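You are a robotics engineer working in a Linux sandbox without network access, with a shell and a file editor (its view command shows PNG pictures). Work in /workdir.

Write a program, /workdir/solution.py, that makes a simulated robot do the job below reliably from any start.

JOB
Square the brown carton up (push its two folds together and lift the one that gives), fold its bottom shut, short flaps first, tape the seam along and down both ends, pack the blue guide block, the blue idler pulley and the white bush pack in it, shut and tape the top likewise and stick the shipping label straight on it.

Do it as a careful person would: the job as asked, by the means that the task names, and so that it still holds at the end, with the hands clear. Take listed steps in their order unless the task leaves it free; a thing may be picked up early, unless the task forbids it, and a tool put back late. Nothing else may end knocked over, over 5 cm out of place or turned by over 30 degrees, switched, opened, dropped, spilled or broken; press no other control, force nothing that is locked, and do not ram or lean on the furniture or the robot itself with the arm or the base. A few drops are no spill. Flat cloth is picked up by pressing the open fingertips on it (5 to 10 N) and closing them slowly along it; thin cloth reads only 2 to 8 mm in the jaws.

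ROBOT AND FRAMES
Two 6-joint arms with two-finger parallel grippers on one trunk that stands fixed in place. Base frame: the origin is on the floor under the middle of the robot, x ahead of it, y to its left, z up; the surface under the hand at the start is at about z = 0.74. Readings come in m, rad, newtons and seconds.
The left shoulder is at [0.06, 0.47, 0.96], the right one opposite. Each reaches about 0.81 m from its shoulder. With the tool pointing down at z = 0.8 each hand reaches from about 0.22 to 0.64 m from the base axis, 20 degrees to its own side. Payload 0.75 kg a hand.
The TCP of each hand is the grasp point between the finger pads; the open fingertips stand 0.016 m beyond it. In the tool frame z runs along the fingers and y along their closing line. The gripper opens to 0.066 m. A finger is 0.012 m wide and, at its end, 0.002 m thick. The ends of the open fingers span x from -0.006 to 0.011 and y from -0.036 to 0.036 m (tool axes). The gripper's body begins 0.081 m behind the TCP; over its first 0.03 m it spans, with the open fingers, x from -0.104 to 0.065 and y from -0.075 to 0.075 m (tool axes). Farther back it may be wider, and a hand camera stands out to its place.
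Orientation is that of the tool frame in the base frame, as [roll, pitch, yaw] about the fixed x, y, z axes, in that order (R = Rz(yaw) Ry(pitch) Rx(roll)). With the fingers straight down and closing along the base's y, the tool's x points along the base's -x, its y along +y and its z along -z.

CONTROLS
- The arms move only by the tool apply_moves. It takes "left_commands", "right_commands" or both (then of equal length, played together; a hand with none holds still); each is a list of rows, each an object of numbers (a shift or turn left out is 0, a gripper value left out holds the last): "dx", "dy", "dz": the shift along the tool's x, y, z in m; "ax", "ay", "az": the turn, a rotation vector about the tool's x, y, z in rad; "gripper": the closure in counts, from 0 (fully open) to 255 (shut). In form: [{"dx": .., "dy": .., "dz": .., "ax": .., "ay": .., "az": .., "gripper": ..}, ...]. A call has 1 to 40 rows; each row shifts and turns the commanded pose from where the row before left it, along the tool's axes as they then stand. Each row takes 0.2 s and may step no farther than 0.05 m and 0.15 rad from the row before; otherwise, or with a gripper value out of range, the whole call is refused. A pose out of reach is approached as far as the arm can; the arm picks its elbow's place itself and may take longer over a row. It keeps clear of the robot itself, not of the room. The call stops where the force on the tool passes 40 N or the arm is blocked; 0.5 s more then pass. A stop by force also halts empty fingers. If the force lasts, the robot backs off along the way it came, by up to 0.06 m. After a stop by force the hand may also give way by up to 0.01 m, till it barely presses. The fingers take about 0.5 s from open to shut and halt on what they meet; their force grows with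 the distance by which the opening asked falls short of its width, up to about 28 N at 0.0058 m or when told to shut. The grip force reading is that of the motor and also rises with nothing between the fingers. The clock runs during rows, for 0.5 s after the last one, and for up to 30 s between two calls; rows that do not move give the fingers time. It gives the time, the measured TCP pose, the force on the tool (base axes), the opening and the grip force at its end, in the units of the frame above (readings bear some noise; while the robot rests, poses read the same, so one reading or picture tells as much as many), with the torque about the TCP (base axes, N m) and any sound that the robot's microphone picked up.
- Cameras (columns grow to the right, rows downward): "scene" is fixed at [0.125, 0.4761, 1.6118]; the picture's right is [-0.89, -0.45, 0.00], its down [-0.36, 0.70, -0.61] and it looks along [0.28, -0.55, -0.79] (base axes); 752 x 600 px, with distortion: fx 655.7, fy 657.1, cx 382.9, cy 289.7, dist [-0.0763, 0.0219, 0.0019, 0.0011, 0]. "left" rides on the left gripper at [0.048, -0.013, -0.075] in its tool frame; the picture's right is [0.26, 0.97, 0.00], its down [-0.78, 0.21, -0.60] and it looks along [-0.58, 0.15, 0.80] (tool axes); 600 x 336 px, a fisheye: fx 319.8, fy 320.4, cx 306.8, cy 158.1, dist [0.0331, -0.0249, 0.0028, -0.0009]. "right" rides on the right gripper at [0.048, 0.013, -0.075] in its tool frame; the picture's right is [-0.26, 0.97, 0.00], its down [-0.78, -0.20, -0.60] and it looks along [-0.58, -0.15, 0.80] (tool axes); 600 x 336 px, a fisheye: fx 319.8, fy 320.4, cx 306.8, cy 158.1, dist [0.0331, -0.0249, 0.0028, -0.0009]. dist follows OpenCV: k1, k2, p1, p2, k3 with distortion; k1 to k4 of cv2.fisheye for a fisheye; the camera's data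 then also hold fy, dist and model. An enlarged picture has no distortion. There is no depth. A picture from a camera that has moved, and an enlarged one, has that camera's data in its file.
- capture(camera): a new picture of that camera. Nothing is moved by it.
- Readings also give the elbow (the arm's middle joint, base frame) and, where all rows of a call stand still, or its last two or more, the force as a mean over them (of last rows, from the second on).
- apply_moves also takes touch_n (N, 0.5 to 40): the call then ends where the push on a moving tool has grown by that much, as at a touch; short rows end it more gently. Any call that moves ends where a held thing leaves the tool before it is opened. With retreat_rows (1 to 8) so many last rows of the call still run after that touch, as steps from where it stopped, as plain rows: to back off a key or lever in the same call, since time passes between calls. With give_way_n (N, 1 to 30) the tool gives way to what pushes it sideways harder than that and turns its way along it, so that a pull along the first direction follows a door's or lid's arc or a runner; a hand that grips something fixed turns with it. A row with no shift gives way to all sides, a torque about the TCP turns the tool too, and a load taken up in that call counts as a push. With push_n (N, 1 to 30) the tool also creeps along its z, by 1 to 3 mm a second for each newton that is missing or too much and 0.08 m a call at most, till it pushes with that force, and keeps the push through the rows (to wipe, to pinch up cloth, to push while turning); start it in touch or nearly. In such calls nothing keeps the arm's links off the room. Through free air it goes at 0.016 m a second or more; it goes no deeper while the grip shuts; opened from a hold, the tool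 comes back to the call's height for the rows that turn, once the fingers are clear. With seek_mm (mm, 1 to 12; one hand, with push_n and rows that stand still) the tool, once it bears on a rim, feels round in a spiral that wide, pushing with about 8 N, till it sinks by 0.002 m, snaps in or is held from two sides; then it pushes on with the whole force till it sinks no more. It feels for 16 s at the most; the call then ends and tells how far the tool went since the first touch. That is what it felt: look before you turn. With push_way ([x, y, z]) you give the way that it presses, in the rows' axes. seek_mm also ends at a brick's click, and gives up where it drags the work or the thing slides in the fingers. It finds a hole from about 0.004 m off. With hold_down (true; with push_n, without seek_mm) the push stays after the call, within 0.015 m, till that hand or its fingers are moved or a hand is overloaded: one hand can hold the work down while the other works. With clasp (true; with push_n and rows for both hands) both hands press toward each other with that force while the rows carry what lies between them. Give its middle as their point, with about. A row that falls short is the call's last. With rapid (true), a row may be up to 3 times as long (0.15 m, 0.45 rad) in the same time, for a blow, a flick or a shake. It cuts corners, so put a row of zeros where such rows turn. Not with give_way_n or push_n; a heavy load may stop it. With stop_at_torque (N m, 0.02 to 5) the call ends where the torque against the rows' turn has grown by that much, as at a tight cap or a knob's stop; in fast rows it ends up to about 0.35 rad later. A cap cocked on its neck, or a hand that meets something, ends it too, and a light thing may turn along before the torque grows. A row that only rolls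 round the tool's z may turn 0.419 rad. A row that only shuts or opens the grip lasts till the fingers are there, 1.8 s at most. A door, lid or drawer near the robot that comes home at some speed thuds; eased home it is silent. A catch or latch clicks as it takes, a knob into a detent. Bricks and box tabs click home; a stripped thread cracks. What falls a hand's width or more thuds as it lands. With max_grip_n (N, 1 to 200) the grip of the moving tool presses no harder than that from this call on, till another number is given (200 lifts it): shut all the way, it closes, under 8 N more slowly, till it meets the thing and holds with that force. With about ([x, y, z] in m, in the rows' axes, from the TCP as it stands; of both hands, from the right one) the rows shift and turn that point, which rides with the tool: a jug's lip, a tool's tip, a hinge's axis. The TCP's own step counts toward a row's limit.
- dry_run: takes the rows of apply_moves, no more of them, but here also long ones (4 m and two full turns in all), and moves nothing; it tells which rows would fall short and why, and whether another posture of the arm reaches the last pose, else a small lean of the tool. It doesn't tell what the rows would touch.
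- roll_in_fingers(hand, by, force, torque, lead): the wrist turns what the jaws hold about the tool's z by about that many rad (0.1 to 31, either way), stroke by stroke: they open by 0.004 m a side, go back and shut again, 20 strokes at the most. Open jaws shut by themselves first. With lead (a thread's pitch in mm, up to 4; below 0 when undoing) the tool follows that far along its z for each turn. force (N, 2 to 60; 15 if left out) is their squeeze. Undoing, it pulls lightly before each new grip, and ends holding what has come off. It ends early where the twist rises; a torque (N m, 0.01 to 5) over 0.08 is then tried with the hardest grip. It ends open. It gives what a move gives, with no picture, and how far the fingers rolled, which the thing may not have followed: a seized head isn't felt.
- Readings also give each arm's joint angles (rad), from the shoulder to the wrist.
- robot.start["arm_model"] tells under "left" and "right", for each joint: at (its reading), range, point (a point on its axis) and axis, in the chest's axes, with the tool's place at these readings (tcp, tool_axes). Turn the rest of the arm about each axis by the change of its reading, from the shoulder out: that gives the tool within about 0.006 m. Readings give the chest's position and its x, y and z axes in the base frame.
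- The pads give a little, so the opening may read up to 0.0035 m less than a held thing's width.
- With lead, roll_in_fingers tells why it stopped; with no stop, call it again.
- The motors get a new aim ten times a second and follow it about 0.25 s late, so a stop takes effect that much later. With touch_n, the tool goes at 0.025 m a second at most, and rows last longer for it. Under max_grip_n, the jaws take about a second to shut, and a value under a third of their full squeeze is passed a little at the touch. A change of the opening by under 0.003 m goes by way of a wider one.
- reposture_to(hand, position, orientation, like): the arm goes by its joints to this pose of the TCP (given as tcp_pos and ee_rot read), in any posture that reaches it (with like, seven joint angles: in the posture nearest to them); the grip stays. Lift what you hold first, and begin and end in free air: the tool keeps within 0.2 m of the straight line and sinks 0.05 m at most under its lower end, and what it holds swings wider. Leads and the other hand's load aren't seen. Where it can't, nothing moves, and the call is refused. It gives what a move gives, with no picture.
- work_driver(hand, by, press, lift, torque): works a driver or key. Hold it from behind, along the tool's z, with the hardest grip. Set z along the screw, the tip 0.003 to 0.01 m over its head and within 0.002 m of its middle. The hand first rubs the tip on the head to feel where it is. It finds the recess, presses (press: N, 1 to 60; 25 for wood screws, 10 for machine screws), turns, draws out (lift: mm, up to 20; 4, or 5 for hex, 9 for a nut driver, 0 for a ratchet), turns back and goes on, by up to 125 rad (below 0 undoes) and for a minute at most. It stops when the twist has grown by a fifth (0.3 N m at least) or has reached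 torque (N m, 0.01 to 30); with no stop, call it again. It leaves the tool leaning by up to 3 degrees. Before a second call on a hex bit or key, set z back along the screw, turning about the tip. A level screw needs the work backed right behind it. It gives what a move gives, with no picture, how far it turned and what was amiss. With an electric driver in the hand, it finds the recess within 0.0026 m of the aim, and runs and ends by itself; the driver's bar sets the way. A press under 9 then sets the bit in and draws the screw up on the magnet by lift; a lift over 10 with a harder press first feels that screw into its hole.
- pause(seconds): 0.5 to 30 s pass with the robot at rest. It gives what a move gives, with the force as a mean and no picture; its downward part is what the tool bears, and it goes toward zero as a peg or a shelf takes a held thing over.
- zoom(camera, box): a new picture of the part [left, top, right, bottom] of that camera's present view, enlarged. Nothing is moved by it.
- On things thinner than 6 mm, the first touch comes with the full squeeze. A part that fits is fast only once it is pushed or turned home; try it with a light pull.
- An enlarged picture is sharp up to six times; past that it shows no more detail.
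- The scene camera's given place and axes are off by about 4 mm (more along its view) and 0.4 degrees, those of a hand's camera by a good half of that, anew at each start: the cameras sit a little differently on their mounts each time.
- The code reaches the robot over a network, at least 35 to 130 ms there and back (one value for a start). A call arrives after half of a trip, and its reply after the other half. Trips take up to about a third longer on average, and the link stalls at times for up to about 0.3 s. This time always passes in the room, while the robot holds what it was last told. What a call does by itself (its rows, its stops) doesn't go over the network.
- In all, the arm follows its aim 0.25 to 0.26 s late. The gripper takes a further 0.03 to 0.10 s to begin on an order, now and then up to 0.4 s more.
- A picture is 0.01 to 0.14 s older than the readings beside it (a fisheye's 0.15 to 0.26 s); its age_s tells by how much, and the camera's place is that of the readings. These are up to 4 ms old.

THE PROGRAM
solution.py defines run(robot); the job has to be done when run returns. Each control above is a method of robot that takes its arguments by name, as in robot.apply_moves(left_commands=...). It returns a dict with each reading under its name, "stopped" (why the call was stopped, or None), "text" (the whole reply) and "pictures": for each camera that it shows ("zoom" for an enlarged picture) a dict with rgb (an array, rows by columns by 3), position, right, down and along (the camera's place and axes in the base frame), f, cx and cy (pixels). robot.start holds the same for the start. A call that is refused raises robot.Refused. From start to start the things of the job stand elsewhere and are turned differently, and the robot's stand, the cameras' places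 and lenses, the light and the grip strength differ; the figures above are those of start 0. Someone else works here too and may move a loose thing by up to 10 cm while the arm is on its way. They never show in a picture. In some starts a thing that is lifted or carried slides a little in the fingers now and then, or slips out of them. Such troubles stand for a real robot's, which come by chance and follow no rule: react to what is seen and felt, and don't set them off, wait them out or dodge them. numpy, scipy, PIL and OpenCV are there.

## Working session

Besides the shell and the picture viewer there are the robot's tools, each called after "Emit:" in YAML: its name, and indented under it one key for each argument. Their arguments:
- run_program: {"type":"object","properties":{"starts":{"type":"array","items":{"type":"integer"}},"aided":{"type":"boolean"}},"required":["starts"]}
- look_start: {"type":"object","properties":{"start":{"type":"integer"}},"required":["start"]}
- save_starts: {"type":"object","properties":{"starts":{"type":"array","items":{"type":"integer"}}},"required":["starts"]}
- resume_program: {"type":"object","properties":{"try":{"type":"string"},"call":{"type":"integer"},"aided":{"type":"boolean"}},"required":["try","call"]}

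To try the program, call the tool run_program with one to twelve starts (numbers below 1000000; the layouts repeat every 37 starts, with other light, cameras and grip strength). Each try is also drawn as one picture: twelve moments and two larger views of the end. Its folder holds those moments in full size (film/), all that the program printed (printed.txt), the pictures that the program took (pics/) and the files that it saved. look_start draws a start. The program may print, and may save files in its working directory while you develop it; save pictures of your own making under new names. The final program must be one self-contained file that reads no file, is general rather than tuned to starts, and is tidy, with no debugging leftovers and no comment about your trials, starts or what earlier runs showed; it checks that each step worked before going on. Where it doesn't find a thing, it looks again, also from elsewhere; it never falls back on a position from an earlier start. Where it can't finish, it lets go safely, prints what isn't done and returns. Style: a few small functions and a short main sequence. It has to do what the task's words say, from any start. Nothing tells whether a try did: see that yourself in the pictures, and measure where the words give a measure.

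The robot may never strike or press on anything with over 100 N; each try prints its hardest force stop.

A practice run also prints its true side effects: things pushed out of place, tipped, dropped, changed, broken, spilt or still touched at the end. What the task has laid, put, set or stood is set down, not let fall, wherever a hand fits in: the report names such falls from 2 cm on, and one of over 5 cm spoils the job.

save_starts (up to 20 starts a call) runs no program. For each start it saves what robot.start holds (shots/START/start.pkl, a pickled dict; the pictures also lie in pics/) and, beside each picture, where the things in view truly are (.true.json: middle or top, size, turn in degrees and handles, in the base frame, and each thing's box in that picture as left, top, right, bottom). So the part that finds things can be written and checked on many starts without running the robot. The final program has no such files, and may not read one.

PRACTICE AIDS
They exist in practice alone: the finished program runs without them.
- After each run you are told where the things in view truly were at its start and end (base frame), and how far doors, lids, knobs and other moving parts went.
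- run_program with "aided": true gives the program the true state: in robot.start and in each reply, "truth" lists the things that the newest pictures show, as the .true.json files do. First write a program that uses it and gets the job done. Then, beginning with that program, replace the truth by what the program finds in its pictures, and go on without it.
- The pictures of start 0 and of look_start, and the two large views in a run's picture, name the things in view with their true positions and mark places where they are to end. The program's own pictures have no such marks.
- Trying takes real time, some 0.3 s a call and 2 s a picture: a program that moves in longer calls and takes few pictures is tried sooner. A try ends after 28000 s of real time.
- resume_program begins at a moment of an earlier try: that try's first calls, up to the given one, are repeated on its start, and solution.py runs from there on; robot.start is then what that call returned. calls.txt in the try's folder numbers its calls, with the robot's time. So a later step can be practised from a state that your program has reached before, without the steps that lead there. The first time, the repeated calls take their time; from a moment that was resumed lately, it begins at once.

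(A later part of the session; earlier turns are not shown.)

```bash
cd /workdir && cat src/b_vision.py src/c_bench.py
```

```text
# ------------------------------------------------------------------ the things

HALF_LENGTH, HALF_WIDTH, WALL, FLAP, CARD = 0.12, 0.085, 0.101, 0.085, 0.0035
FOLD, FLAT_SIDE, SLOT = HALF_LENGTH + HALF_WIDTH, WALL / 2 + FLAP, HALF_LENGTH - HALF_WIDTH
LABEL_HEIGHT = 0.075
ROLLER = vec(0.11, -0.061, 0.029)


class Thing(NamedTuple):
    """Something to look for: its colour, its convex parts in its own frame, and the merit that proves it."""
    name: str
    colour: str
    solids: list
    proof: float = 0.5
    roll: float = 0

    @property
    def corners(self):
        return np.vstack(self.solids)

    @property
    def size(self):
        return np.ptp(self.corners, axis=0)

    def tipped(self, roll, pitch=0):
        """The thing as it rests on another of its sides."""
        solids = [(solid - self.size * Z / 2) @ (turn(Y, pitch) @ turn(X, roll)).T for solid in self.solids]
        lowest = np.vstack(solids)[:, 2].min()
        return self._replace(solids=[solid - lowest * Z for solid in solids], roll=roll)


BLOCK = Thing("guide block", "blue", [cuboid((-0.052, 0.052), (-0.026, 0.026), (0, 0.028))])
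PULLEY = Thing("idler pulley", "blue", [cylinder(0, 0, 0.027, (0, 0.026))])
PACK = Thing("bush pack", "pale", [cuboid((-0.035, 0.035), (-0.0225, 0.0225), (0, 0.03))])
GOODS = BLOCK, PULLEY, PACK
LABEL = Thing("label", "white", [cuboid((-0.057, 0.057), (-0.038, 0.038), [LABEL_HEIGHT])])
FLAT = Thing("carton", "card", [cuboid((-FLAT_SIDE, FLAT_SIDE), (-0.203, 0.203), (0.002, 0.011))], 0.4)
GUN = Thing("tape gun", "gun", [cylinder(0, 0, 0.054, (0.005, 0.053)),
                                cuboid((-0.188, -0.06), (-0.038, -0.016), (0.014, 0.044))], 0.45)
SHAPES = {BLOCK.name: [BLOCK, BLOCK.tipped(90)],
          PULLEY.name: [PULLEY, PULLEY.tipped(90)],
          PACK.name: [PACK, PACK.tipped(90), PACK.tipped(90, 90)],
          GUN.name: [GUN, GUN.tipped(180), GUN.tipped(90, -6), GUN.tipped(-90, -21)]}


def lying_tube(angle):
    """The carton opened by an angle, in the frame in which it lay flat."""
    lower = cuboid((-FLAT_SIDE, FLAT_SIDE), (-SLOT, FOLD), [0.002])
    return Thing("carton", "card", [np.vstack([lower, lower + 2 * HALF_WIDTH * vec(0, -cos(angle), sin(angle))])], 0.4)


def standing_box(top, short, long):
    """The carton on end, with its upper short and long flaps folded in by these angles."""
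    def flap(hinge, inwards, angle):
        return np.vstack([hinge, hinge + FLAP * (sin(angle) * inwards + cos(angle) * Z)])

    width, length = (-HALF_WIDTH, HALF_WIDTH), (-HALF_LENGTH, HALF_LENGTH)
    return Thing("carton", "card", [cuboid(width, length, (0, top)),
                                    *(flap(cuboid(width, [y], [top]), -np.sign(y) * Y, short) for y in length),
                                    *(flap(cuboid([x], length, [top]), -np.sign(x) * X, long) for x in width)], 0.3)


# ------------------------------------------------------------------ vision

def tones(picture):
    """Brightness, warmth and yellowness; shade changes only the first."""
    red, green, blue = np.log(cv2.GaussianBlur(picture["rgb"].astype(np.float32), (0, 0), 1) + 4).transpose(2, 0, 1)
    return green, red - blue, 2 * green - red - blue


def table_tint(picture):
    """Warmth and yellowness of the table top as this camera renders them."""
    light, warm, yellow = tones(picture)
    plain = (np.abs(yellow - np.median(yellow)) < 0.15) & (light > 3.3)
    brown = plain & (warm > np.percentile(warm[plain], 93) - 0.2)
    return np.median(warm[brown]), np.percentile(yellow[brown], 33)


def colour_maps(picture, tint):
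    """For each colour 1 where it shows, -1 where it does not and 0 where the grey robot may hide it."""
    light, warm, yellow = tones(picture)
    warm, yellow = warm - tint[0], yellow - tint[1]
    brown = np.abs(warm) < 0.22
    light = light - np.median(light[brown & (np.abs(yellow) < 0.04)])
    grey = (np.abs(warm + 0.62) < 0.36) & (np.abs(yellow) < 0.25)
    hidden = cv2.morphologyEx(grey.astype(np.uint8), cv2.MORPH_OPEN, np.ones((7, 7))) > 0
    green = (yellow > 0.35) & (np.abs(warm + 0.8) < 0.4)
    tape, red = (yellow > 0.2) & (warm > 0.25), (yellow < -0.4) & (warm > 0.1)
    white = cv2.morphologyEx((grey & (light > 0.6)).astype(np.uint8), cv2.MORPH_CLOSE, np.ones((5, 5))) > 0
    elsewhere = np.where(hidden, 0.0, -1.0)
    return {"light": light,
            "shown": 1.0 - hidden,
            "table": 1.0 * (brown & (np.abs(yellow) < 0.06) & (light < 0.35)),
            "card": np.where(warm > -0.22, np.clip(yellow / 0.045 - 1, -1, 1), 0),
            "blue": np.where(warm < -1.2, 1, elsewhere),
            "pale": np.where(green, 3, np.where(grey & (light > -0.3), 1, elsewhere)),
            "white": np.where(white, 1.0, -1.0),
            "tape": 1.0 * tape,
            "gun": np.where(red, 2, np.where(tape, 1, elsewhere))}


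class View:
    """A picture, and where its camera truly was."""

    def __init__(self, picture, tint, arm=None):
        self.picture, self.arm, self.maps = picture, arm, colour_maps(picture, tint)
        self.mount = np.array(picture["position"]), np.column_stack([picture[k] for k in ("right", "down", "along")])
        if arm:
            self.read_joints = arm.read_joints
            self.mount = (arm.read_axes.T @ (self.mount[0] - arm.read_tcp) - TIP_BEYOND_TCP * Z,
                          arm.read_axes.T @ self.mount[1])

    def correct(self, scene_error):
        position, axes = self.mount
        if self.arm:
            tool = self.arm.forward(self.read_joints + self.arm.joint_error)
            self.position, self.axes = tool.tip + tool.axes @ (position + self.arm.camera_error), tool.axes @ axes
        else:
            self.position, self.axes = position + axes @ scene_error[:3], axes @ rotation(scene_error[3:])
        return self

    def project(self, points):
        lens, k = self.picture, self.picture["dist"]
        x, y, z = np.moveaxis((points - self.position) @ self.axes, -1, 0)
        if lens.get("model") == "fisheye":
            off = np.hypot(x, y) + 1e-9
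            angle = np.arctan2(off, z)
            gain = angle * np.polyval([*k[::-1], 1], np.minimum(angle, 1.4) ** 2) / off
            u, v = x * gain, y * gain
        else:
            x, y = x / z, y / z
            square = x * x + y * y
            gain = 1 + k[0] * square + k[1] * square ** 2 + 2 * (k[2] * y + k[3] * x)
            u, v = x * gain + k[3] * square, y * gain + k[2] * square
        return np.array([v * lens["fy"] + lens["cy"], u * lens["f"] + lens["cx"]])

    def sample(self, colour, points):
        return map_coordinates(self.maps[colour], self.project(points), order=1, output=np.float32)

    def along_rays(self, points, height):
        """Where the lines of sight through the points are at this height."""
        rays = points - self.position
        return self.position + rays * ((height - self.position[2]) / rays[..., 2])[..., None]


def level_grid(centre, half, cell):
    steps = np.arange(-half, half + 1) * cell
    return centre + np.stack([*np.meshgrid(steps, steps), np.zeros((steps.size, steps.size))], axis=-1)


def silhouette(view, thing, place, centre, half, cell):
    """The cells of a level grid that the thing covers in the view, and a rim around them."""
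    inside = np.zeros((2 * half + 1, 2 * half + 1), np.float32)
    for solid in thing.solids:
        cells = (view.along_rays(place.to_world(solid), centre[2]) - centre)[:, :2] / cell + half
        cv2.fillConvexPoly(inside, cv2.convexHull(np.round(cells * 16).astype(np.int32)), 1, shift=4)
    width = half // 10 * 2 + 1
    return inside, cv2.dilate(inside, cv2.getStructuringElement(cv2.MORPH_ELLIPSE, (width, width))) - inside


def match(view, thing, place, reach, yaws, half):
    """Slide and turn the thing's silhouette over the view; give the best place, its merit and the cell size."""
    centre = place.at(z=thing.corners[:, 2].mean())
    turned = np.vstack([place._replace(yaw=yaw).to_world(thing.corners) for yaw in yaws])
    cell = 1.15 * np.abs(view.along_rays(turned, centre[2]) - centre).max() / half
    slack = int(reach / cell) + 1
    patch = view.sample(thing.colour, level_grid(centre, half + slack, cell))
    results, rim_weight = [], 3 if reach > 0.1 else 1
    for yaw in yaws:
        inside, rim = silhouette(view, thing, place._replace(yaw=yaw), centre, half, cell)
        _, score, _, (column, row) = cv2.minMaxLoc(cv2.matchTemplate(patch, inside - rim_weight * rim, cv2.TM_CCORR))
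        window = np.minimum(patch[row:row + len(inside), column:column + len(inside)], 1)
        merit = np.average(window, weights=inside) - np.average(window > 0, weights=rim)
        results.append((score, merit, Place(place.x + (column - slack) * cell, place.y + (row - slack) * cell, yaw)))
    _, merit, place = max(results)
    return place, merit, cell


def locate(view, thing, place, reach, swing):
    """Find the thing within a reach and a swing of a place. Merit 1 is a whole, clean outline."""
    for half, step, next_swing in (20, 10, swing), (30, 6, 8), (60, 2, 2.5), (120, 0.5, 0):
        yaws = place.yaw + step * np.arange(-(swing // step), swing // step + 1)
        place, merit, cell = match(view, thing, place, reach, yaws, half)
        reach, swing = 4 * cell, min(swing, next_swing)
    return place._replace(yaw=wrap(place.yaw)), merit


def identify(view, shapes, place, reach, swing):
    """The shape that fits the view best and its place, or None."""
    sightings = [(shape, *locate(view, shape, place, reach, swing)) for shape in shapes if view]
    proven = [(shape, seen, merit) for shape, seen, merit in sightings if merit > shape.proof]
    return max(proven, key=lambda sighting: sighting[2])[:2] if proven else None
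# ------------------------------------------------------------------ the bench

HIGH = 1.0
MIDDLE = Place(0.45, -0.15, 0)
WHOLE_TABLE = cuboid((0.32, 0.6), (-0.55, -0.3, 0, 0.3), [TABLE])


def sight_clearance(arm, joints, eye, points):
    """How far the arm stays from the lines of sight to the points."""
    bones = arm.skeleton(joints)[0]
    body = np.linspace(bones[:-1], bones[1:], 6).reshape(-1, 1, 3)
    return norm(body - np.linspace(eye, points, 30).reshape(-1, 3)).min()


def eye_pose(arm, eye, target, roll):
    """The pose in which the hand's camera is at the eye and sees the target between the open fingers."""
    sight = unit(target - eye)
    axes = turn(sight, roll) @ frame(sight, target - arm.shoulder + Z) @ frame(vec(-0.72, 0.19 * arm.side, 0.66), -X).T
    return Pose(eye - axes @ (0.048, -0.013 * arm.side, -0.091), axes, OPEN)


class Bench(Rig):
    """The robot with its cameras, and where things were last seen."""

    def __init__(self, robot):
        super().__init__(robot)
        pictures = robot.start["pictures"]
        self.tints = {name: table_tint(picture) for name, picture in pictures.items()}
        self.scene_eye, self.scene_error = np.array(pictures["scene"]["position"]), np.zeros(6)
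        self.places, self.carton = {}, FLAT
        self.gun_home = self.table_front = self.table_left = self.load = None

    @property
    def headroom(self):
        """The height at which the fingertips pass over everything on the table."""
        return TABLE + max(0.14, self.carton.size[2] + 0.045)

    def look(self, arm=None):
        """A view from the arm's camera, or else from the scene camera."""
        name = arm.name if arm else "scene"
        self.wait(0.6)
        picture = self.call("capture", camera=name)["pictures"][name]
        return View(picture, self.tints[name], arm).correct(self.scene_error)

    def stand_clear(self, arms, points):
        """Fold the arms up where they hide none of the points from the scene camera."""
        def merit(arm, waist):
            joints = arm.posture_for([folded(arm, waist)])
            room = sight_clearance(arm, joints, self.scene_eye, points)
            return min(room, 0.09) - 0.003 * abs(joints[0] - arm.joints[0])

        def folded(arm, waist):
            return Pose(arm.shoulder + turn(Z, waist) @ (0.27, 0, 0.09), pointing(waist, 90), OPEN)

        waists = {arm: max(arm.side * vec(-105, -20, 10, 40), key=lambda waist: merit(arm, waist)) for arm in arms}
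        self.travel({arm: [folded(arm, waist)] for arm, waist in waists.items()}, HIGH + 0.05)

    def look_closely(self, arm, target, height, rolls=(0, 40, -40, 90, -90), aside=0, back=0.05):
        """A view of the target from the arm's camera, or None where the arm cannot bring it there."""
        towards_shoulder = turn(Z, bearing(arm.shoulder - target) + aside) @ X
        for distance, roll in itertools.product(np.arange(back, 0.5, 0.04), rolls):
            pose = eye_pose(arm, target + distance * towards_shoulder + height * Z, target, roll)
            joints = arm.posture_for([pose])
            if joints is not None and 0.25 < abs(joints[4]) < 1.9 and pose.tip[0] < 0.58 and pose.tip[1] > -0.62:
                self.travel({arm: [pose]}, HIGH)
                return self.look(arm)
        return None

    def views_of(self, points, arm, idle):
        """Ever more thorough views: the scene as it is, with the idle arms out of it, and from an arm's camera."""
        yield self.look()
        self.stand_clear(idle, points)
        yield self.look()
        for shift in ZERO, 0.15 * X, -0.15 * Y, 0.15 * Y, -0.12 * X:
            yield self.look_closely(arm, points.mean(axis=0) + shift, 0.38)

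    def find(self, shapes, arm, idle, reach=0.25, swing=180):
        """Which of its shapes a thing has now and where it is, sought around where it was."""
        name, place = shapes[0].name, self.places[shapes[0].name]
        for view in self.views_of(place.to_world(shapes[0].corners), arm, idle):
            sighting = identify(view, shapes, place, reach, swing)
            if sighting:
                self.places[name] = sighting[1]
                return sighting
        raise Failed(f"the {name} is not to be seen")


# ------------------------------------------------------------------ calibration

def flat_outline():
    """Points on the edges of the flat carton's upper layer, and the outward normals there."""
    short, long, crease = FLAT_SIDE - CARD, FLAT_SIDE, WALL / 2
    end, near, far = FOLD - CARD, SLOT + 0.0045, SLOT - 0.0045
    edges = [((0, FOLD), (crease, FOLD), Y), ((crease, end), (short, end), Y), ((short, end), (short, near), X),
             ((short, near), (crease, near), -Y), ((crease, far), (long, far), Y), ((long, far), (long, -end), X),
             ((long, -end), (crease, -end), -Y), ((crease, -FOLD), (0, -FOLD), -Y)]
    half = np.array([((x, y, np.interp(y, (SLOT, FOLD), (0.013, 0.0075))) + 0.0012 * normal, normal)
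                     for a, b, normal in edges for x, y in np.linspace(a, b, int(norm(vec(*a) - b) / 0.008))[1:-1]])
    return np.concatenate([half, half * (-1, 1, 1)]).swapaxes(0, 1)


OUTLINE, OUTWARD = flat_outline()
VIEWPOINTS = [(0.34, -130, 0, 0), (0.29, -75, -40, 0.2), (0.4, -25, 40, 0),
              (0.29, 25, 0, 0.3), (0.38, 75, 40, 0.2), (0.31, 130, -20, 0)]
ERROR_SPREAD = np.r_[np.tile([0.02, 0.017, 0.016, 0.055, 0.017, 0.03, 0.0025, 0.0025, 0.0025], 2),
                     0.004, 0.004, 0.008, 0.007, 0.007, 0.007, 0.1, 0.1, 20]


def edge_rays(view, place, reach):
    """Which outline points show as edges near where the place puts them, and the camera's rays to them."""
    points, normals = place.to_world(OUTLINE), OUTWARD @ place.axes.T
    probes = points + np.linspace(-reach, reach, 60)[:, None, None] * normals

    def beyond(colour, distance):
        return view.sample(colour, probes + distance * normals)

    if reach > 0.015:
        drop = sum(beyond("card", -distance) - beyond("card", distance) for distance in (0.002, 0.005, 0.008)) - 4
    else:
        drop = np.exp(beyond("light", -0.002)) - np.exp(beyond("light", 0.002)) - 0.15
        drop *= (beyond("card", -0.005) > -0.3) & (np.sum(unit(view.position - points) * normals, axis=1) < 0.35)
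    edges = probes[drop.argmax(axis=0), np.arange(len(points))]
    good = (drop.max(axis=0) > 0) & (view.sample("shown", edges + 0.006 * normals) > 0.9)
    return good, (edges[good] - view.position) @ view.axes


def fit_errors(bench, views, place):
    """Find the joint and camera errors that make all views agree on the flat carton; give the misfit left."""
    def adopt(scaled):
        errors = scaled * ERROR_SPREAD
        for arm, own in zip(bench.arms, errors[:18].reshape(2, 9)):
            arm.joint_error, arm.camera_error = own[:6], own[6:]
        bench.scene_error = errors[18:24]
        for view in views:
            view.correct(bench.scene_error)
        return Place(*(errors[24:] + place))

    def misses(scaled):
        now, lengths = adopt(scaled), []
        for view, (good, rays) in zip(views, sightings):
            hits = now.to_local(view.along_rays(view.position + rays @ view.axes.T, TABLE + OUTLINE[good, 2]))
            lengths.append(np.sum((hits - OUTLINE[good]) * OUTWARD[good], axis=1))
        return np.concatenate(lengths)

    def cost(scaled):
        miss = misses(scaled)
        return np.r_[miss / np.sqrt(1 + np.abs(miss) / (0.2 * reach)) / 0.002, scaled]

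    scaled = np.zeros(len(ERROR_SPREAD))
    for reach in 0.07, 0.03, 0.01, 0.005:
        seen = adopt(scaled)
        sightings = [edge_rays(view, seen, reach) for view in views]
        scaled = least_squares(cost, scaled, ftol=1e-4).x
    bench.places[FLAT.name] = adopt(scaled)
    return np.percentile(np.abs(misses(scaled)), 75)


def find_flat(bench, reach):
    """The flat carton, with its y towards the fold that is nearer to the slots in its upper side."""
    (_, place), view = bench.find([FLAT], bench.right, bench.arms, reach, 90), bench.look()
    slots = vec(*(cuboid((-0.12, -0.1, -0.08, 0.08, 0.1, 0.12), [y], [0.012]) for y in np.arange(0.02, 0.05, 0.001)))
    bench.places[FLAT.name] = min(place, place._replace(yaw=wrap(place.yaw + 180)),
                                  key=lambda turned: view.sample("light", turned.to_world(slots)).mean(axis=1).min())
    return bench.places[FLAT.name]


def calibrate(bench):
    """Learn where the hands and cameras truly are by looking at the flat carton from many sides."""
    bench.places[FLAT.name] = MIDDLE
    bench.stand_clear(bench.arms, WHOLE_TABLE)
    for _ in range(3):
        place, views = find_flat(bench, 0.4), []
        for arm in bench.arms:
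            for height, roll, aside, back in VIEWPOINTS:
                views.append(bench.look_closely(arm, place.at(), height, (roll, roll + 20, roll - 20), aside, back))
            bench.stand_clear([arm], WHOLE_TABLE)
        misfit = fit_errors(bench, [bench.look(), *filter(None, views)], place)
        for arm in bench.arms:
            arm.aim_here()
        if misfit < 0.0016 and norm(find_flat(bench, 0.2).at() - place.at()) < 0.03:
            return
    raise Failed("the cameras do not agree on the flat carton")
```

```bash
cd /workdir && cat src/d_goods.py src/e_gun.py
```

```text
# ------------------------------------------------------------------ the goods

FEEDER = cuboid((-0.057, 0.087), (-0.06, 0.06), (0, LABEL_HEIGHT + 0.003))
WORK_ZONE = cuboid((0.1, 0.53), (-0.7, 0.17), (TABLE - 0.1, TABLE + 0.1))
GRIP_HEIGHT = 0.008


def survey(bench):
    """Find the things of the job and the edges of the table."""
    for thing in (LABEL, *GOODS):
        bench.places[thing.name] = Place(0.42, 0.15, 0)
        bench.find([thing], bench.left, [bench.left], 0.4, 90)
    bench.places[GUN.name] = Place(0.45, -0.55, 0)
    _, bench.gun_home = bench.find([GUN], bench.right, bench.arms, 0.4)
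    bench.stand_clear(bench.arms, WHOLE_TABLE)
    grid = level_grid(vec(0.5, 0.2, TABLE), 80, 0.005)
    bare = cv2.medianBlur(bench.look().sample("table", grid), 5) > 0.5
    bench.table_front = grid[0, bare.sum(axis=0) > 20, 0].min()
    bench.table_left = grid[bare.sum(axis=1) > 20, 0, 1].max()


def hand_points(gap):
    """Points on the outside of the hand, from between its fingertips."""
    fingers = [(x * (0.006 + 0.36 * up), side * (gap / 2 + thickness), -up) for up in np.arange(0, 0.08, 0.007)
               for thickness in (0.1 * up, 0.003 + 0.43 * up) for x in (-1, 0, 1) for side in (-1, 1)]
    return np.vstack([fingers, cuboid((-0.02, 0.02), np.linspace(-0.075, 0.075, 7), [-0.094]),
                      cuboid([0.065], (-0.03, 0.03), [-0.085])])


def obstacles(bench, thing):
    """The solids that the hand has to keep off when it handles this thing."""
    others = [LABEL._replace(solids=[FEEDER]), bench.carton, *GOODS]
    return [bench.places[other.name].to_world(other.corners) for other in others if other.name != thing.name]


def grips(thing):
    """Ways to hold the thing across its width, in its own frame, each with how far it is from plain and central."""
    length, width, _ = thing.size
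    play = 0.6 * (length - width)
    for yaw, offset, lean in itertools.product(range(0, 360, 180 if play > 0.005 else 20), {0, play, -play}, (0, 25, -25)):
        grip = Pose(vec(offset, 0, GRIP_HEIGHT), pointing(yaw, 90 + lean), min(OPEN, width + 0.016))
        yield grip, abs(offset) / 20 + abs(lean) / 20000


def gripping(place, grip, cant=0):
    """Where the hand is when it holds a thing at the place by this grip; a canted hand reaches farther."""
    return Pose(place.to_world(grip.tip + 0.012 * abs(sin(cant)) * Z), place.axes @ turn(X, cant) @ grip.axes, grip.gap)


def best_grasp(bench, thing, place):
    """The reachable pose with most room for the hand, and the grip that it gives."""
    arm, solids, options = bench.left, obstacles(bench, thing), []
    for (grip, oddness), cant in itertools.product(grips(thing), (0, 12, -12, 24, -24)):
        pose = gripping(place, grip, cant)
        joints = arm.posture_for([pose.backed(0.06), pose, pose.but(0.04 * Z + 0.005 * unit(pose.tip - arm.shoulder))])
        if joints is not None:
            room, strain = clearance(pose.to_world(hand_points(pose.gap)), solids), abs(joints[5]) + 4 * abs(cant)
            options.append((min(room, 0.004) + min(room, 0.02) / 50 - oddness - strain / 20000, pose, grip))
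    if not options:
        raise Failed(f"the {thing.name} is out of reach")
    return max(options, key=lambda option: option[0])[1:]


def within_reach(arm, poses, *then):
    """The poses, leant away from the shoulder as far as the arm's reach demands."""
    across = turn(Z, bearing(poses[0].tip - arm.shoulder)) @ Y
    options = ([pose.but(axes=turn(across, -lean) @ pose.axes) for pose in poses] for lean in range(0, 65, 4))
    return next((leant for leant in options if arm.reaches(*leant, *then)), poses)


def overhead(arm, pose, height):
    return within_reach(arm, [pose.slack(height * Z, speed=FAST)], pose)[0]


def find_good(bench, thing):
    return bench.find(SHAPES[thing.name], bench.left, [bench.left], 0.4, 90)


def hover_and_look(bench, thing):
    """Find the thing and look at it once more from above; give its shape and place."""
    arm = bench.left
    for _ in range(4):
        shape, place = find_good(bench, thing)
        grasp, _ = best_grasp(bench, shape, place)
        bench.travel({arm: [overhead(arm, grasp.but(0.05 * grasp.axes[:, 0], gap=OPEN), bench.headroom - TABLE), grasp]}, bench.headroom)
        sighting = identify(bench.look(arm), SHAPES[thing.name], place, 0.03, 90)
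        if sighting:
            return sighting
    return find_good(bench, thing)


def holds(bench):
    return bench.load is not None and abs(bench.left.gap - bench.load[0].size[1] + 0.002) < 0.007


def pick(bench, thing):
    """Lift the thing with the left hand, and note its shape and the grip as the load."""
    arm = bench.left
    for _ in range(6):
        shape, place = hover_and_look(bench, thing)
        grasp, grip = best_grasp(bench, shape, place)
        bench.perform({arm: [overhead(arm, grasp.backed(0.05), 0.08), grasp.backed(0.035 + shape.roll / 3000)]}, bench.headroom)
        bench.settle(arm)
        bench.move({arm: [grasp.but(speed=SLOW)]})
        if arm.pose.tip[2] < grasp.tip[2] + 0.009:
            shut, out = grasp.but(gap=SHUT), 0.033 * Z + 0.025 * unit(place.at() - bench.places[LABEL.name].at())
            bench.move({arm: [*[shut] * 4, shut.but(out * Z, speed=SLOW), *within_reach(arm, [shut.but(out), shut.but(out + 0.09 * Z)])]})
            bench.load = shape, grip.but(gap=SHUT)
            if holds(bench):
                return
            bench.load = None
            if arm.gap > 0.01:
                bench.move({arm: [shut.but(out * Z), shut.but(0.005 * Z, speed=SLOW), grasp.but(0.005 * Z, gap=OPEN)]})
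        bench.move({arm: [overhead(arm, grasp.but(gap=OPEN), 0.12)]})
    raise Failed(f"the {thing.name} cannot be picked up")


def free_spot(bench, shape, grip):
    """A place beside the work zone with room for the thing, and the hand's pose there: canted, to lay a tipped thing flat."""
    def merit(place, pose):
        corners = place.to_world(np.vstack([shape.corners, shape.corners + (0, -0.05 * (pose.axes.T @ place.axes)[2, 1], 0)]))
        margin = min(corners[:, 0].min() - bench.table_front, bench.table_left - corners[:, 1].max(),
                     clearance(corners, [WORK_ZONE]) + 0.01)
        if margin < 0.012 or not bench.left.reaches(pose.backed(0.04), pose, pose.but(0.12 * Z)):
            return -1
        room = clearance(np.vstack([corners, pose.to_world(hand)]), solids)
        return min(room, 0.03) + min(margin, 0.03) / 3 - place.y / 100

    solids, hand = obstacles(bench, shape), hand_points(OPEN)
    places = [Place(*spot) for spot in cuboid(np.arange(0.3, 0.57, 0.02), np.arange(0.2, 0.5, 0.02), (0, 90, 180, 270))]
    options = [(place, gripping(place, grip, cant)) for place in places for cant in ((44, -44) if shape.roll else [0])]
    return max(options, key=lambda option: merit(*option))


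def set_aside(bench):
    """Put the load of the left hand down where there is room."""
    arm, (place, down) = bench.left, free_spot(bench, *bench.load)
    down, away = down.but(0.002 * Z), down.backed(0.04, gap=OPEN, speed=SLOW)
    bench.travel({arm: [down.but(0.12 * Z), down]}, bench.headroom)
    if holds(bench):
        bench.move({arm: [down.but(0.04 * Z), down.but(push=-2 * Z, speed=SLOW)]})
        bench.move({arm: [arm.aim.slack(gap=OPEN)] * 2 + [away, overhead(arm, away, 0.09)]})
    bench.places[bench.load[0].name], bench.load = place, None


def in_the_way(bench, thing):
    return clearance(bench.places[thing.name].to_world(thing.corners), [WORK_ZONE]) < -0.01


def clear_goods(bench):
    """Move the goods away from where the carton is worked on."""
    for _ in range(9):
        pending = [thing for thing in GOODS if in_the_way(bench, thing)]
        if not pending:
            return
        pick(bench, max(pending, key=lambda thing: bench.places[thing.name].y))
        set_aside(bench)
        for thing in GOODS:
            find_good(bench, thing)
    raise Failed("the goods cannot be moved out of the way")
# ------------------------------------------------------------------ the tape gun

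GUN_GRIP = Pose(vec(-0.07, -0.027, 0.005), pointing(0, 47, 180))
GUN_HOLD = Pose(vec(-0.063, -0.027, 0.007), pointing(0, 42, 180))
GUN_MASS_CENTRE, GUN_WEIGHT = vec(0.0, -0.015, 0.029), 4.4
GUN_PARK, GUN_SPOT = Place(0.52, -0.61, 0), Place(0.45, -0.52, 0)


def gun_pose(grip, roller, axes, force=ZERO, speed=SLOW):
    """The hand's pose that puts the gun's roller at a point, bears the gun and presses the roller with a force."""
    to_tip, weight = axes @ (grip.tip - ROLLER), GUN_WEIGHT * Z
    twist = np.cross(force, to_tip) + np.cross(axes @ (GUN_MASS_CENTRE - grip.tip), weight)
    return Pose(roller + to_tip, axes @ grip.axes, SHUT, force + weight, twist, speed)


def gun_over(place, grip, height, speed=SLOW):
    return gun_pose(grip, place.to_world(ROLLER) + height * Z, place.axes, speed=speed)


def has_gun(arm):
    return 0.012 < arm.gap < 0.03


def gun_grasp(arm, place):
    """The grasp on the handle, swung a little if the wrist's limits ask for it; None if it is out of reach."""
    grasp = gripping(place, GUN_GRIP).but(gap=0.05)
    swung = [grasp.but(axes=turn(Z, swing) @ grasp.axes) for swing in (0, 3, -3, 6, -6, 9, -9, 12, -12)]
    return next((pose for pose in swung if arm.reaches(pose, pose.but(0.12 * Z))), None)


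def find_gun(bench):
    """How and where the gun lies, seen from close by if possible."""
    for _ in range(2):
        place = bench.places[GUN.name]
        sighting = identify(bench.look_closely(bench.right, place.at(-0.05), 0.34), SHAPES[GUN.name], place, 0.12, 180)
        if sighting:
            bench.places[GUN.name] = sighting[1]
            break
        sighting = bench.find(SHAPES[GUN.name], bench.right, [bench.right], 0.5)
    return sighting


def tip_gun_flat(bench, shape, place):
    """Push the gun, which stands on its edge, over onto its plate."""
    arm, side = bench.right, np.sign(shape.roll)
    way = [Pose(place.at(0, side * across, height), arm.radial(place.at(), 80), SHUT, speed=SLOW)
           for across, height in ((-0.06, 0.2), (-0.06, 0.09), (0.05, 0.085), (0.05, 0.2))]
    bench.perform({arm: within_reach(arm, way)}, bench.headroom + 0.05)


def by_handle_end(shape, place, roll, angles, gap=SHUT):
    """The hand, fingers down, on the end of the handle as the gun is raised about its nose through these angles."""
    nose = vec(0.11, -0.027 * cos(shape.roll), 0.012)
    return [Pose(place.to_world(nose - turn(Y, angle) @ (0.27, 0, 0) - 0.02 * sin(angle) * Z), pointing(place.yaw, 90, roll),
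                 gap, speed=SLOW) for angle in angles]


def drag_gun(bench, shape, place):
    """Draw the gun by its handle to where it can be gripped; from upside down it is hung up and turned round."""
    arm, angles = bench.right, range(0, 91, 15) if shape.roll else (0, 4)
    for roll in 0, 180:
        up = within_reach(arm, by_handle_end(shape, place, roll, angles))
        down = within_reach(arm, by_handle_end(GUN, GUN_SPOT, roll + shape.roll, angles[::-1]))
        if shape.roll:
            up, down = [*up, up[-1].but(0.03 * Z)], [down[0].but(0.03 * Z), *down]
        else:
            up += [within_reach(arm, by_handle_end(GUN, place.towards(GUN_SPOT, share / 8), roll, [4]))[0] for share in range(9)]
        if arm.reaches(*up):
            bench.perform({arm: [overhead(arm, up[0].but(gap=OPEN), 0.1), up[0].but(gap=OPEN), *[up[0]] * 3, *up]}, bench.headroom)
            if has_gun(arm):
                bench.perform({arm: down}, TABLE)
            bench.move({arm: [arm.aim.but(gap=OPEN)] * 2 + [overhead(arm, down[-1].but(gap=OPEN), 0.15)]})
            bench.places[GUN.name] = GUN_SPOT
            return
    raise Failed("the tape gun lies out of reach")


def take_gun(bench):
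    arm = bench.right
    for _ in range(8):
        shape, place = find_gun(bench)
        grasp = gun_grasp(arm, place)
        if abs(shape.roll) == 90:
            tip_gun_flat(bench, shape, place)
        elif shape.roll or not grasp or abs(place.yaw) > 50:
            drag_gun(bench, shape, place)
        else:
            bench.perform({arm: [grasp.but(0.12 * Z), grasp.but(0.05 * Z), grasp.but(speed=SLOW)]}, bench.headroom)
            bench.move({arm: [grasp.but(gap=SHUT)] * 4 + [gun_over(place, GUN_GRIP, 0.06).but(axes=grasp.axes)]})
            if has_gun(arm):
                return
            bench.move({arm: [grasp.but(0.12 * Z)]})
    raise Failed("the tape gun cannot be picked up")


def lay_gun(bench, place):
    arm, down = bench.right, gun_grasp(bench.right, place) or gripping(place, GUN_GRIP).but(gap=0.05)
    above = gun_over(place, GUN_GRIP, 0.06).but(axes=down.axes)
    bench.travel({arm: [above, down]}, above.tip[2])
    if has_gun(arm):
        bench.move({arm: [above.but(-0.03 * Z), down.but(gap=SHUT, speed=CREEP)]})
        bench.move({arm: [arm.aim.slack(gap=0.05)] * 2 + [down.but(0.06 * Z, speed=SLOW), down.but(0.12 * Z)]})
    bench.places[GUN.name] = place


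def put_gun(bench, goal):
    """See to it that the gun lies at the goal."""
    for _ in range(6):
        if has_gun(bench.right):
            lay_gun(bench, goal)
        shape, place = find_gun(bench)
        if not shape.roll and place.is_near(goal, 0.025, 18):
            return
        take_gun(bench)
    raise Failed("the tape gun cannot be put in its place")


def make_room(bench):
    clear_goods(bench)
    if bench.places[GUN.name].to_world(GUN.corners)[:, 1].max() > GUN_PARK.y + 0.07:
        put_gun(bench, GUN_PARK)
```

```bash
cd /workdir && cat src/f_erect.py src/g_flaps.py src/h_tape.py
```

```text
# ------------------------------------------------------------------ squaring the carton up

LINED_UP = Place(0.37, -0.235, 0)


def sliding(arm, start, goal, spot):
    """Waypoints that press steep fingertips on a spot of the flat carton and take it to the goal; or None."""
    tips = [start.towards(goal, min(1, 1.6 * share))._replace(yaw=start.towards(goal, share).yaw).at(*spot, 0.01)
            for share in np.linspace(0, 1, 9)]
    tips.append(tips[-1] + 0.008 * unit(tips[-1] - tips[0]))
    for dip, swing in itertools.product((75, 85, 65, 55), (0, 25)):
        way = [Pose(tip, arm.radial(tip, dip, swing), SHUT, -8 * Z, speed=SLOW) for tip in tips]
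        way = [way[0].slack(0.06 * Z), way[0].slack(0.02 * Z), way[0].but(-0.003 * Z, speed=CREEP), *way, way[-1].slack(0.06 * Z)]
        if arm.reaches(*way):
            return way
    return None


def slide_flat(bench, start, goal):
    """Slide the flat carton under both hands, or under the right one alone where the left does not reach."""
    spots = [vec(0.11 * cos(angle), 0.17 * sin(angle)) for angle in vec(95, 115, 75, 135, 55) - start.towards(goal, 0.5).yaw]
    plans = [{arm: sliding(arm, start, goal, share * spot) for arm, share in zip(bench.arms, (1, -0.5))} for spot in spots]
    for plan in *plans, {bench.right: sliding(bench.right, start, goal, (0, 0))}:
        if all(plan.values()):
            bench.travel(plan, TABLE + 0.18)
            bench.move({arm: way[1:3] for arm, way in plan.items()})
            for arm in plan:
                arm.aim = plan[arm][3]
                bench.bear(arm, -Z)
            return bench.move({arm: way[3:] for arm, way in plan.items()})
    raise Failed("the flat carton is out of reach")


def line_up(bench):
    """Bring the flat carton square in front of the robot, with both folds in reach."""
    for _ in range(7):
        bench.stand_clear(bench.arms, LINED_UP.to_world(FLAT.corners))
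        place = find_flat(bench, 0.25)
        if place.is_near(LINED_UP, 0.018, 6):
            return place
        slide_flat(bench, place, LINED_UP)
    raise Failed("the flat carton cannot be lined up")


def on_fold(place, angle, ahead=0, down=0, speed=SLOW):
    """The right hand with its upper fingertip in the fold, when the carton is opened by this angle."""
    axes = place.axes @ turn(X, np.interp(angle, (60, 135), (40, -5))) @ pointing(0, 90)
    fold = place.at(0, -SLOT - 2 * HALF_WIDTH * cos(angle), CARD + 2 * HALF_WIDTH * sin(angle))
    return Pose(fold - 0.0075 * axes[:, 1], axes, 0.011, place.axes @ (0, ahead, -down), speed=speed)


def at_fold(place, ahead=0, speed=SLOW):
    """The left hand with its fingertips on the table against the left fold."""
    axes = place.axes @ turn(X, -41) @ pointing(180, 90)
    return Pose(place.at(0, FOLD + 0.002, 0.001), axes, SHUT, place.axes @ (0, -ahead, -2), speed=speed)


def raise_fold(bench, place):
    """Push the folds together and lift the right one till the walls stand; say whether it gave."""
    left, right = bench.arms
    ends = {left: at_fold(place, 15, CREEP), right: on_fold(place, 2, 15, 2, CREEP)}
    ways = {}
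    for arm, end in ends.items():
        beside = end.but(place.axes @ (0, min(0, 0.03 * arm.side), 0), push=-2 * Z)
        ways[arm] = [overhead(arm, beside, 0.1), beside.slack(0.02 * Z, speed=FAST), beside, end.but(push=-2 * Z), end]
    bench.travel({left: ways[left], right: [*ways[right], on_fold(place, 90), on_fold(place, 136)]}, TABLE + 0.15)
    bench.move(ways)
    for stages in ((14, 13, 1), (25, 8, 2), (37, 6, 2), (50, 5, 2)), ((63, 5, 3), (76, 4, 5), (90, 3, 8)):
        bench.move({left: [at_fold(place, ahead) for _, ahead, _ in stages],
                    right: [on_fold(place, *stage) for stage in stages]})
        if norm(left.pose.tip - right.pose.tip) > 2 * FOLD - 0.01:
            bench.move({arm: way[::-1] for arm, way in ways.items()})
            return False
    return True


def bend_beyond_square(bench, place):
    """Slide the carton clear of the label and fold it over so far that it springs back square."""
    left, right, place = *bench.arms, place.shifted(0, -0.05)
    bench.move({left: [left.aim.slack(0.008 * Z), at_fold(place, 4).but(0.008 * Z)],
                right: [right.aim, on_fold(place, 90, 2, 5), on_fold(place, 92, 3, 14)]})
    bench.bear(right, -Z)
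    bench.move({left: [left.aim.slack(place.axes @ away, speed=FAST) for away in ((0, 0.05, 0.03), (0, 0.2, 0.15))]})
    bench.move({right: [on_fold(place, *stage) for stage in ((102, 1, 11), (114, 0, 8), (126, 0, 6), (134, 0, 5))]})
    bench.wait(5)
    bench.move({right: [*(on_fold(place, angle) for angle in (124, 112, 100)), on_fold(place, 90).but(0.06 * Z)]})
    bench.places[FLAT.name] = place


def find_tube(bench):
    """Where the lying carton is, and by what angle it is open."""
    def sighting(angle):
        seen, merit = locate(scene, lying_tube(angle), place, 0.15, 20)
        return merit + sum(locate(view, lying_tube(angle), seen, 0, 0)[1] for view in closer if view), seen, angle

    place = bench.places[FLAT.name]
    bench.stand_clear(bench.arms, place.to_world(lying_tube(90).corners))
    scene, closer = bench.look(), [bench.look_closely(bench.left, place.at(0, HALF_WIDTH, HALF_WIDTH), 0.22, back=0.33)]
    _, bench.places[FLAT.name], angle = max(map(sighting, (2, 20, 40, 60, 75, 83, 90, 97, 105)))
    return bench.places[FLAT.name], angle


def square_up(bench):
    for _ in range(4):
        place = line_up(bench).shifted(0, 0.01)
        if raise_fold(bench, place):
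            bend_beyond_square(bench, place)
        place, angle = find_tube(bench)
        if angle > 70:
            return
        if angle > 10:
            slide_flat(bench, place, LINED_UP)
    raise Failed("the carton does not open")


# ------------------------------------------------------------------ carrying the carton

STATION = Place(0.387, -0.16, 39)


class Clasp(NamedTuple):
    """Both hands on the end walls: the open left one rolls the carton, the shut right one is its pivot."""
    place: Place
    height: float
    roll: float = 60
    lean: float = 40

    def towards(self, goal, share):
        return Clasp(self.place.towards(goal.place, share), *((1 - share) * vec(*self[1:]) + share * vec(*goal[1:])))

    def hands(self, squeeze=0, raised=0.0, apart=0.0, speed=SLOW):
        along, axes = self.place.axes @ Y, self.place.axes @ turn(Y, self.roll) @ pointing(-90, self.lean)
        middle, half = self.place.at(z=self.height + raised), (HALF_LENGTH + 0.006 + apart) * along
        return (Pose(middle + half, axes, 0.06, -squeeze * along, speed=speed),
                Pose(middle - half, pointing(80 + self.place.yaw / 2, 30), SHUT, squeeze * along, speed=speed))


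def carry(bench, start, goal, squeeze=14):
    """Clasp the carton, lift it as high as its roll needs and set it down again; say whether it was held."""
    def plan(*stages):
        return dict(zip(bench.arms, zip(*stages)))

    def held(*stages):
        bench.move(plan(*stages))
        return norm(bench.left.pose.tip - bench.right.pose.tip) > 2 * HALF_LENGTH

    level = 0.19 if start.roll != goal.roll else start.height + 0.012
    way = [start.towards(goal, share)._replace(height=level).hands(squeeze, speed=0.1) for share in np.linspace(0, 1, 9)]
    there = [start.hands(0, 0.13, 0.05), start.hands(0, 0.015, 0.025, FAST), start.hands(), start.hands(squeeze)]
    bench.travel(plan(*there, *way, goal.hands()), max(HIGH, bench.headroom))
    end = goal if held(*there) else start
    carried = end is goal and held(*way) and held(goal.hands(squeeze, -0.005))
    bench.move(plan(end.hands(), end.hands(), end.hands(0, 0.015, 0.025), end.hands(0, 0.15, 0.05, FAST)))
    bench.places[FLAT.name] = end.place
    return carried


def stand_on_end(bench):
    tube = bench.places[FLAT.name]
    for _ in range(3):
        if carry(bench, Clasp(tube.shifted(0, HALF_WIDTH), HALF_WIDTH, -90, 2 - tube.yaw), Clasp(STATION, FLAT_SIDE, 0, 35), 9):
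            return
        tube, _ = find_tube(bench)
    raise Failed("the carton cannot be stood on end")
# ------------------------------------------------------------------ the flaps

BOTTOM_UP, UPRIGHT = WALL + FLAP + 0.001, WALL + CARD
FLAPS_UP, SHORT_IN, LONG_IN, FLAPS_DOWN = (0, 0), (88, 0), (88, 52), (90, 90)


def on_short_flap(arm, place, top, angle, force=0):
    """A shut hand on the short flap at its end of the carton, when that is folded in by an angle."""
    flap = place.axes @ turn(X, arm.side * angle)
    tip = place.at(0, arm.side * (HALF_LENGTH + 0.002), top - CARD) + flap @ (0, 0.005 * arm.side, 0.055)
    axes = pointing(place.yaw - 90 * arm.side, np.interp(angle, (90, 145), (62, 76)) - 4 * arm.side)
    return Pose(tip, axes, SHUT, flap @ (0, -arm.side * force, 0), speed=SLOW)


def on_long_flap(arm, place, top, angle, inwards=0, down=0, radius=None):
    """The left hand on the far long flap or the right hand on the near one, folded in by an angle."""
    flap = place.axes @ turn(Y, -arm.side * angle)
    tip = place.at(arm.side * HALF_WIDTH, 0, top) + flap @ (0.005 * arm.side, 0, radius or np.interp(angle, (40, 90), (0.068, 0.055)))
    axes = arm.radial(place.at(), 49 - 5 * arm.side, -8 - 8 * arm.side)
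    return Pose(tip, axes, SHUT, place.axes @ (-arm.side * inwards, 0, -down), speed=SLOW)


def fold_pair(bench, on_flap, place, top, stages, seconds):
    """Fold flaps in, hold them while the creases set and let them rise in three last stages; say whether they gave."""
    ways = {arm: within_reach(arm, [on_flap(arm, place, top, *stage) for stage in own]) for arm, own in zip(bench.arms, stages)}
    bench.perform({arm: [overhead(arm, way[0], 0.06), *way[:-5]] for arm, way in ways.items()}, TABLE + top + 0.11)
    gave = all(norm(arm.pose.tip - way[-6].tip) < 0.024 for arm, way in ways.items())
    if gave:
        bench.move({arm: way[-5:-3] for arm, way in ways.items()})
        bench.wait(seconds)
    ways = {arm: way[-3:] if gave else way[-6::-1] for arm, way in ways.items()}
    bench.move({arm: [*way, overhead(arm, way[-1], 0.08)] for arm, way in ways.items()})
    return gave


def fold_short(bench, place, top):
    stages = [[-20], [0], *([angle, 5] for angle in range(13, 144, 13)), [115], [90], [70]]
    return fold_pair(bench, on_short_flap, place, top, [stages, stages], 25)


def fold_long(bench, place, top, first):
    """Each hand in turn folds its flap while the other one backs the opposite wall up."""
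    arc = [(0, 0, 0), (10, 6, 0), (25, 7.5, 2), (38, 7, 4), (51, 5.5, 6), (64, 3.5, 7), (77, 1.5, 8), (90, 0, 9)]
    folding = [[-20], [-15], *arc, [90], [70], [45]]
    beside = [[-20], (-70, 0, 0, 0.02), (0, 0, 0, -0.008)]
    backing = [*beside, *((0, inwards, 0, -0.008) for _, inwards, _ in arc[1:]), *beside[::-1]]
    return all(fold_pair(bench, on_long_flap, place, top, [folding, backing][::side], 4) for side in (first, -first))


def find_box(bench, top, *states):
    """Where the standing carton is, with its flaps in whichever of the states fits best."""
    boxes = [standing_box(top, *state) for state in states]
    bench.stand_clear(bench.arms, bench.places[FLAT.name].to_world(boxes[0].corners))
    bench.carton, place = bench.find(boxes, bench.left, bench.arms, 0.15, 30)
    return place


def placed(bench, goal, top, *states):
    """The carton's place, after it has been moved to the goal if it stood off it."""
    for _ in range(4):
        place = find_box(bench, top, *states)
        if place.is_near(goal, 0.022, 4.7):
            return place
        carry(bench, Clasp(place, top - 0.03), Clasp(goal, top - 0.03))
    raise Failed("the carton does not stay within reach")


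def close_flaps(bench, top):
    for first in 1, -1, 1:
        if fold_short(bench, placed(bench, STATION, top, FLAPS_UP, SHORT_IN), top):
            if fold_long(bench, placed(bench, STATION, top, SHORT_IN), top, first):
                return
    raise Failed("the flaps jam")
# ------------------------------------------------------------------ taping

ROLLER_RADIUS, HANDLE_END = 0.013, vec(-0.18, -0.027, 0.029)
SHOWN = -0.135, 0.045, 95
TAPE_LEG = np.linspace(0.005, 0.045, 12)


def rolling(hold, place, top, along, up, slant, forwards=0, down=0):
    """The gun with its roller by the seam, slanted up from the seam's direction and pressed on."""
    axes = place.axes @ turn(X, slant) @ np.column_stack([-Y, Z, -X])
    return gun_pose(hold, place.at(0, along, top + up), axes, place.axes @ (0, forwards, -down))


def tape_ways(hold, place, top):
    """For the right end, the top and the left end: the gun's way there, its way along, and which way it presses."""
    edge, lift = HALF_LENGTH + CARD, ROLLER_RADIUS
    end = edge + lift
    faces = (([(-end - 0.03, 0.02, 148), (-end - 0.02, -0.042, 148), (-end, -0.042, 148, 8)],
              [(-end, 0.008, 150, 8), (-end, 0.03, 145, 4)], Y),
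             ([(-0.1, 0.03, 115), (-0.1, lift, 98, 0, 11)], [(-0.04, lift, 88, 0, 11)], -Z),
             ([], [(edge, lift, 80, 0, 11)], -Z),
             ([(end + 0.004, lift, 60), (end + 0.002, -0.01, 38), (end - 0.006, -0.014, 33, -8)],
              [(end - 0.006, -0.055, 33, -8), (end + 0.02, -0.055, 35), (end + 0.07, -0.05, 60), (end + 0.1, 0, 80)], -Y))
    return [([rolling(hold, place, top, *stage) for stage in there], [rolling(hold, place, top, *stage) for stage in along],
             place.axes @ way) for there, along, way in faces]


def pressing_top(arm, place, top, x, y, swing, gap, force):
    """Waypoints that bring the fingertips down on the shut carton."""
    down = Pose(place.at(x, y, top + 0.006), arm.radial(place.at(), 48 + min(swing, 0) / 3, swing), gap, -force * Z, speed=SLOW)
    return within_reach(arm, [down.slack(0.09 * Z), down.slack(0.05 * Z), down.but(0.02 * Z), down])


def seen_hold(bench, place, top):
    """How the gun lies in the right hand, from where the left camera sees its roller over the seam; or None."""
    def mean(colour, shifts, *ranges):
        return view.sample(colour, place.to_world(shifts[:, None] + cuboid(*ranges))).mean(axis=1)

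    def taped(across, low, high):
        return mean("tape", shifts, across, [SHOWN[0]], top + SHOWN[1] + np.arange(low, high, 0.002))

    view = bench.look(bench.left)
    shifts = cuboid(np.arange(-0.05, 0.05, 0.001), [0], np.arange(-0.03, 0.03, 0.002))
    band, flank, level = np.arange(-0.022, 0.023, 0.002), np.arange(0.025, 0.032, 0.002), shifts[::30] * (0.4, 0, 0)
    merit = taped(band, -0.01, 0.02) - taped([*flank, *-flank], -0.01, 0.02) - taped(band, -0.022, -0.013)
    if merit.max() < 0.4:
        return None
    seam = level[mean("light", level, [0], np.arange(-0.115, -0.07, 0.003), [top]).argmin()]
    across, _, up = shifts[merit.argmax()] - seam - (bench.right.pose.tip - bench.right.aim.tip) @ place.axes
    droop = rotation(-Y * across / (ROLLER - HANDLE_END)[0])
    return Pose(HANDLE_END + droop @ (GUN_HOLD.tip - HANDLE_END) + up * X, droop @ GUN_HOLD.axes)


def roll_tape(bench, faces, aside):
    """Roll the gun over the faces unless it snags or is lost; the left hand steps aside for it half way."""
    left, right = bench.arms

    def follows(way):
        return bench.move({right: way}) and has_gun(right) and (right.aim.tip - right.pose.tip) @ faces[0][2] < 0.03

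    for there, along, push in faces:
        if there:
            right.trim = ZERO
            if not follows(there):
                return
        else:
            bench.move({left: aside})
        bench.bear(right, push)
        if not follows(along):
            return


def run_tape(bench, place, top):
    left, right = bench.arms
    beside, shown = rolling(GUN_HOLD, place, top, -0.19, 0.07, 90), rolling(GUN_HOLD, place, top, *SHOWN)
    astride = pressing_top(left, place, top, 0, 0.07, 15, OPEN, 13)
    aside = pressing_top(left, place, top, 0.065, 0.02, -25, SHUT, 13)
    bench.travel({left: astride + aside}, TABLE + top + 0.11)
    bench.move({left: astride})
    take_gun(bench)
    bench.travel({right: sum((there + along for there, along, _ in tape_ways(GUN_HOLD, place, top)), [beside, shown])}, TABLE)
    bench.move({right: [shown]})
    hold = has_gun(right) and seen_hold(bench, place, top)
    if hold:
        roll_tape(bench, tape_ways(hold, place, top), [astride[1], astride[1].but(gap=SHUT), *aside[1:]])
    above = rolling(GUN_HOLD, place, top, np.clip(place.to_local(right.aim.tip)[1], -0.18, 0.18), 0.07, 90)
    bench.move({right: [above]})
    bench.move({left: [overhead(left, left.aim, 0.09)]})
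    bench.stand_clear([left], WHOLE_TABLE)
    bench.move({right: [beside.but(speed=0.12)]})


def view_of_end(bench, arm, place, height):
    """A view of the carton's end wall on the arm's side, at this height."""
    target = place.at(0, arm.side * HALF_LENGTH, height)
    for out, up, across, roll in itertools.product((0.14, 0.1), (0.15, 0.2, 0.26), (0, -0.06, -0.12, 0.06), (0, 40, -40, 90, -90)):
        pose = eye_pose(arm, target + place.axes @ (across, arm.side * out, up), target, roll)
        if pose.tip[2] > bench.headroom - 0.01 and arm.reaches(pose):
            bench.travel({arm: [pose]}, HIGH)
            view = bench.look(arm)
            bench.stand_clear([arm], WHOLE_TABLE)
            return view
    raise Failed("the end of the carton cannot be looked at")


def shows_tape(view, place, alongs, heights):
    across = (-0.012, 0, 0.012)
    return view.sample("tape", place.to_world(cuboid(across, alongs, heights))).reshape(len(across), -1).max(axis=0).mean() > 0.75


def is_taped(bench, arm, place, top):
    """Whether tape covers the arm's half of the seam and runs down that end."""
    view, end = view_of_end(bench, arm, place, top - 0.03), arm.side * (HALF_LENGTH + CARD)
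    return shows_tape(view, place, np.linspace(0, end, 20), [top]) and shows_tape(view, place, [end], top - TAPE_LEG)


def tape_seam(bench, top):
    place = placed(bench, STATION, top, LONG_IN)
    for _ in range(6):
        run_tape(bench, place, top)
        put_gun(bench, GUN_PARK)
        place = placed(bench, STATION, top, LONG_IN, FLAPS_DOWN)
        if all(is_taped(bench, arm, place, top) for arm in bench.arms):
            return
    raise Failed("the tape does not stick")
```

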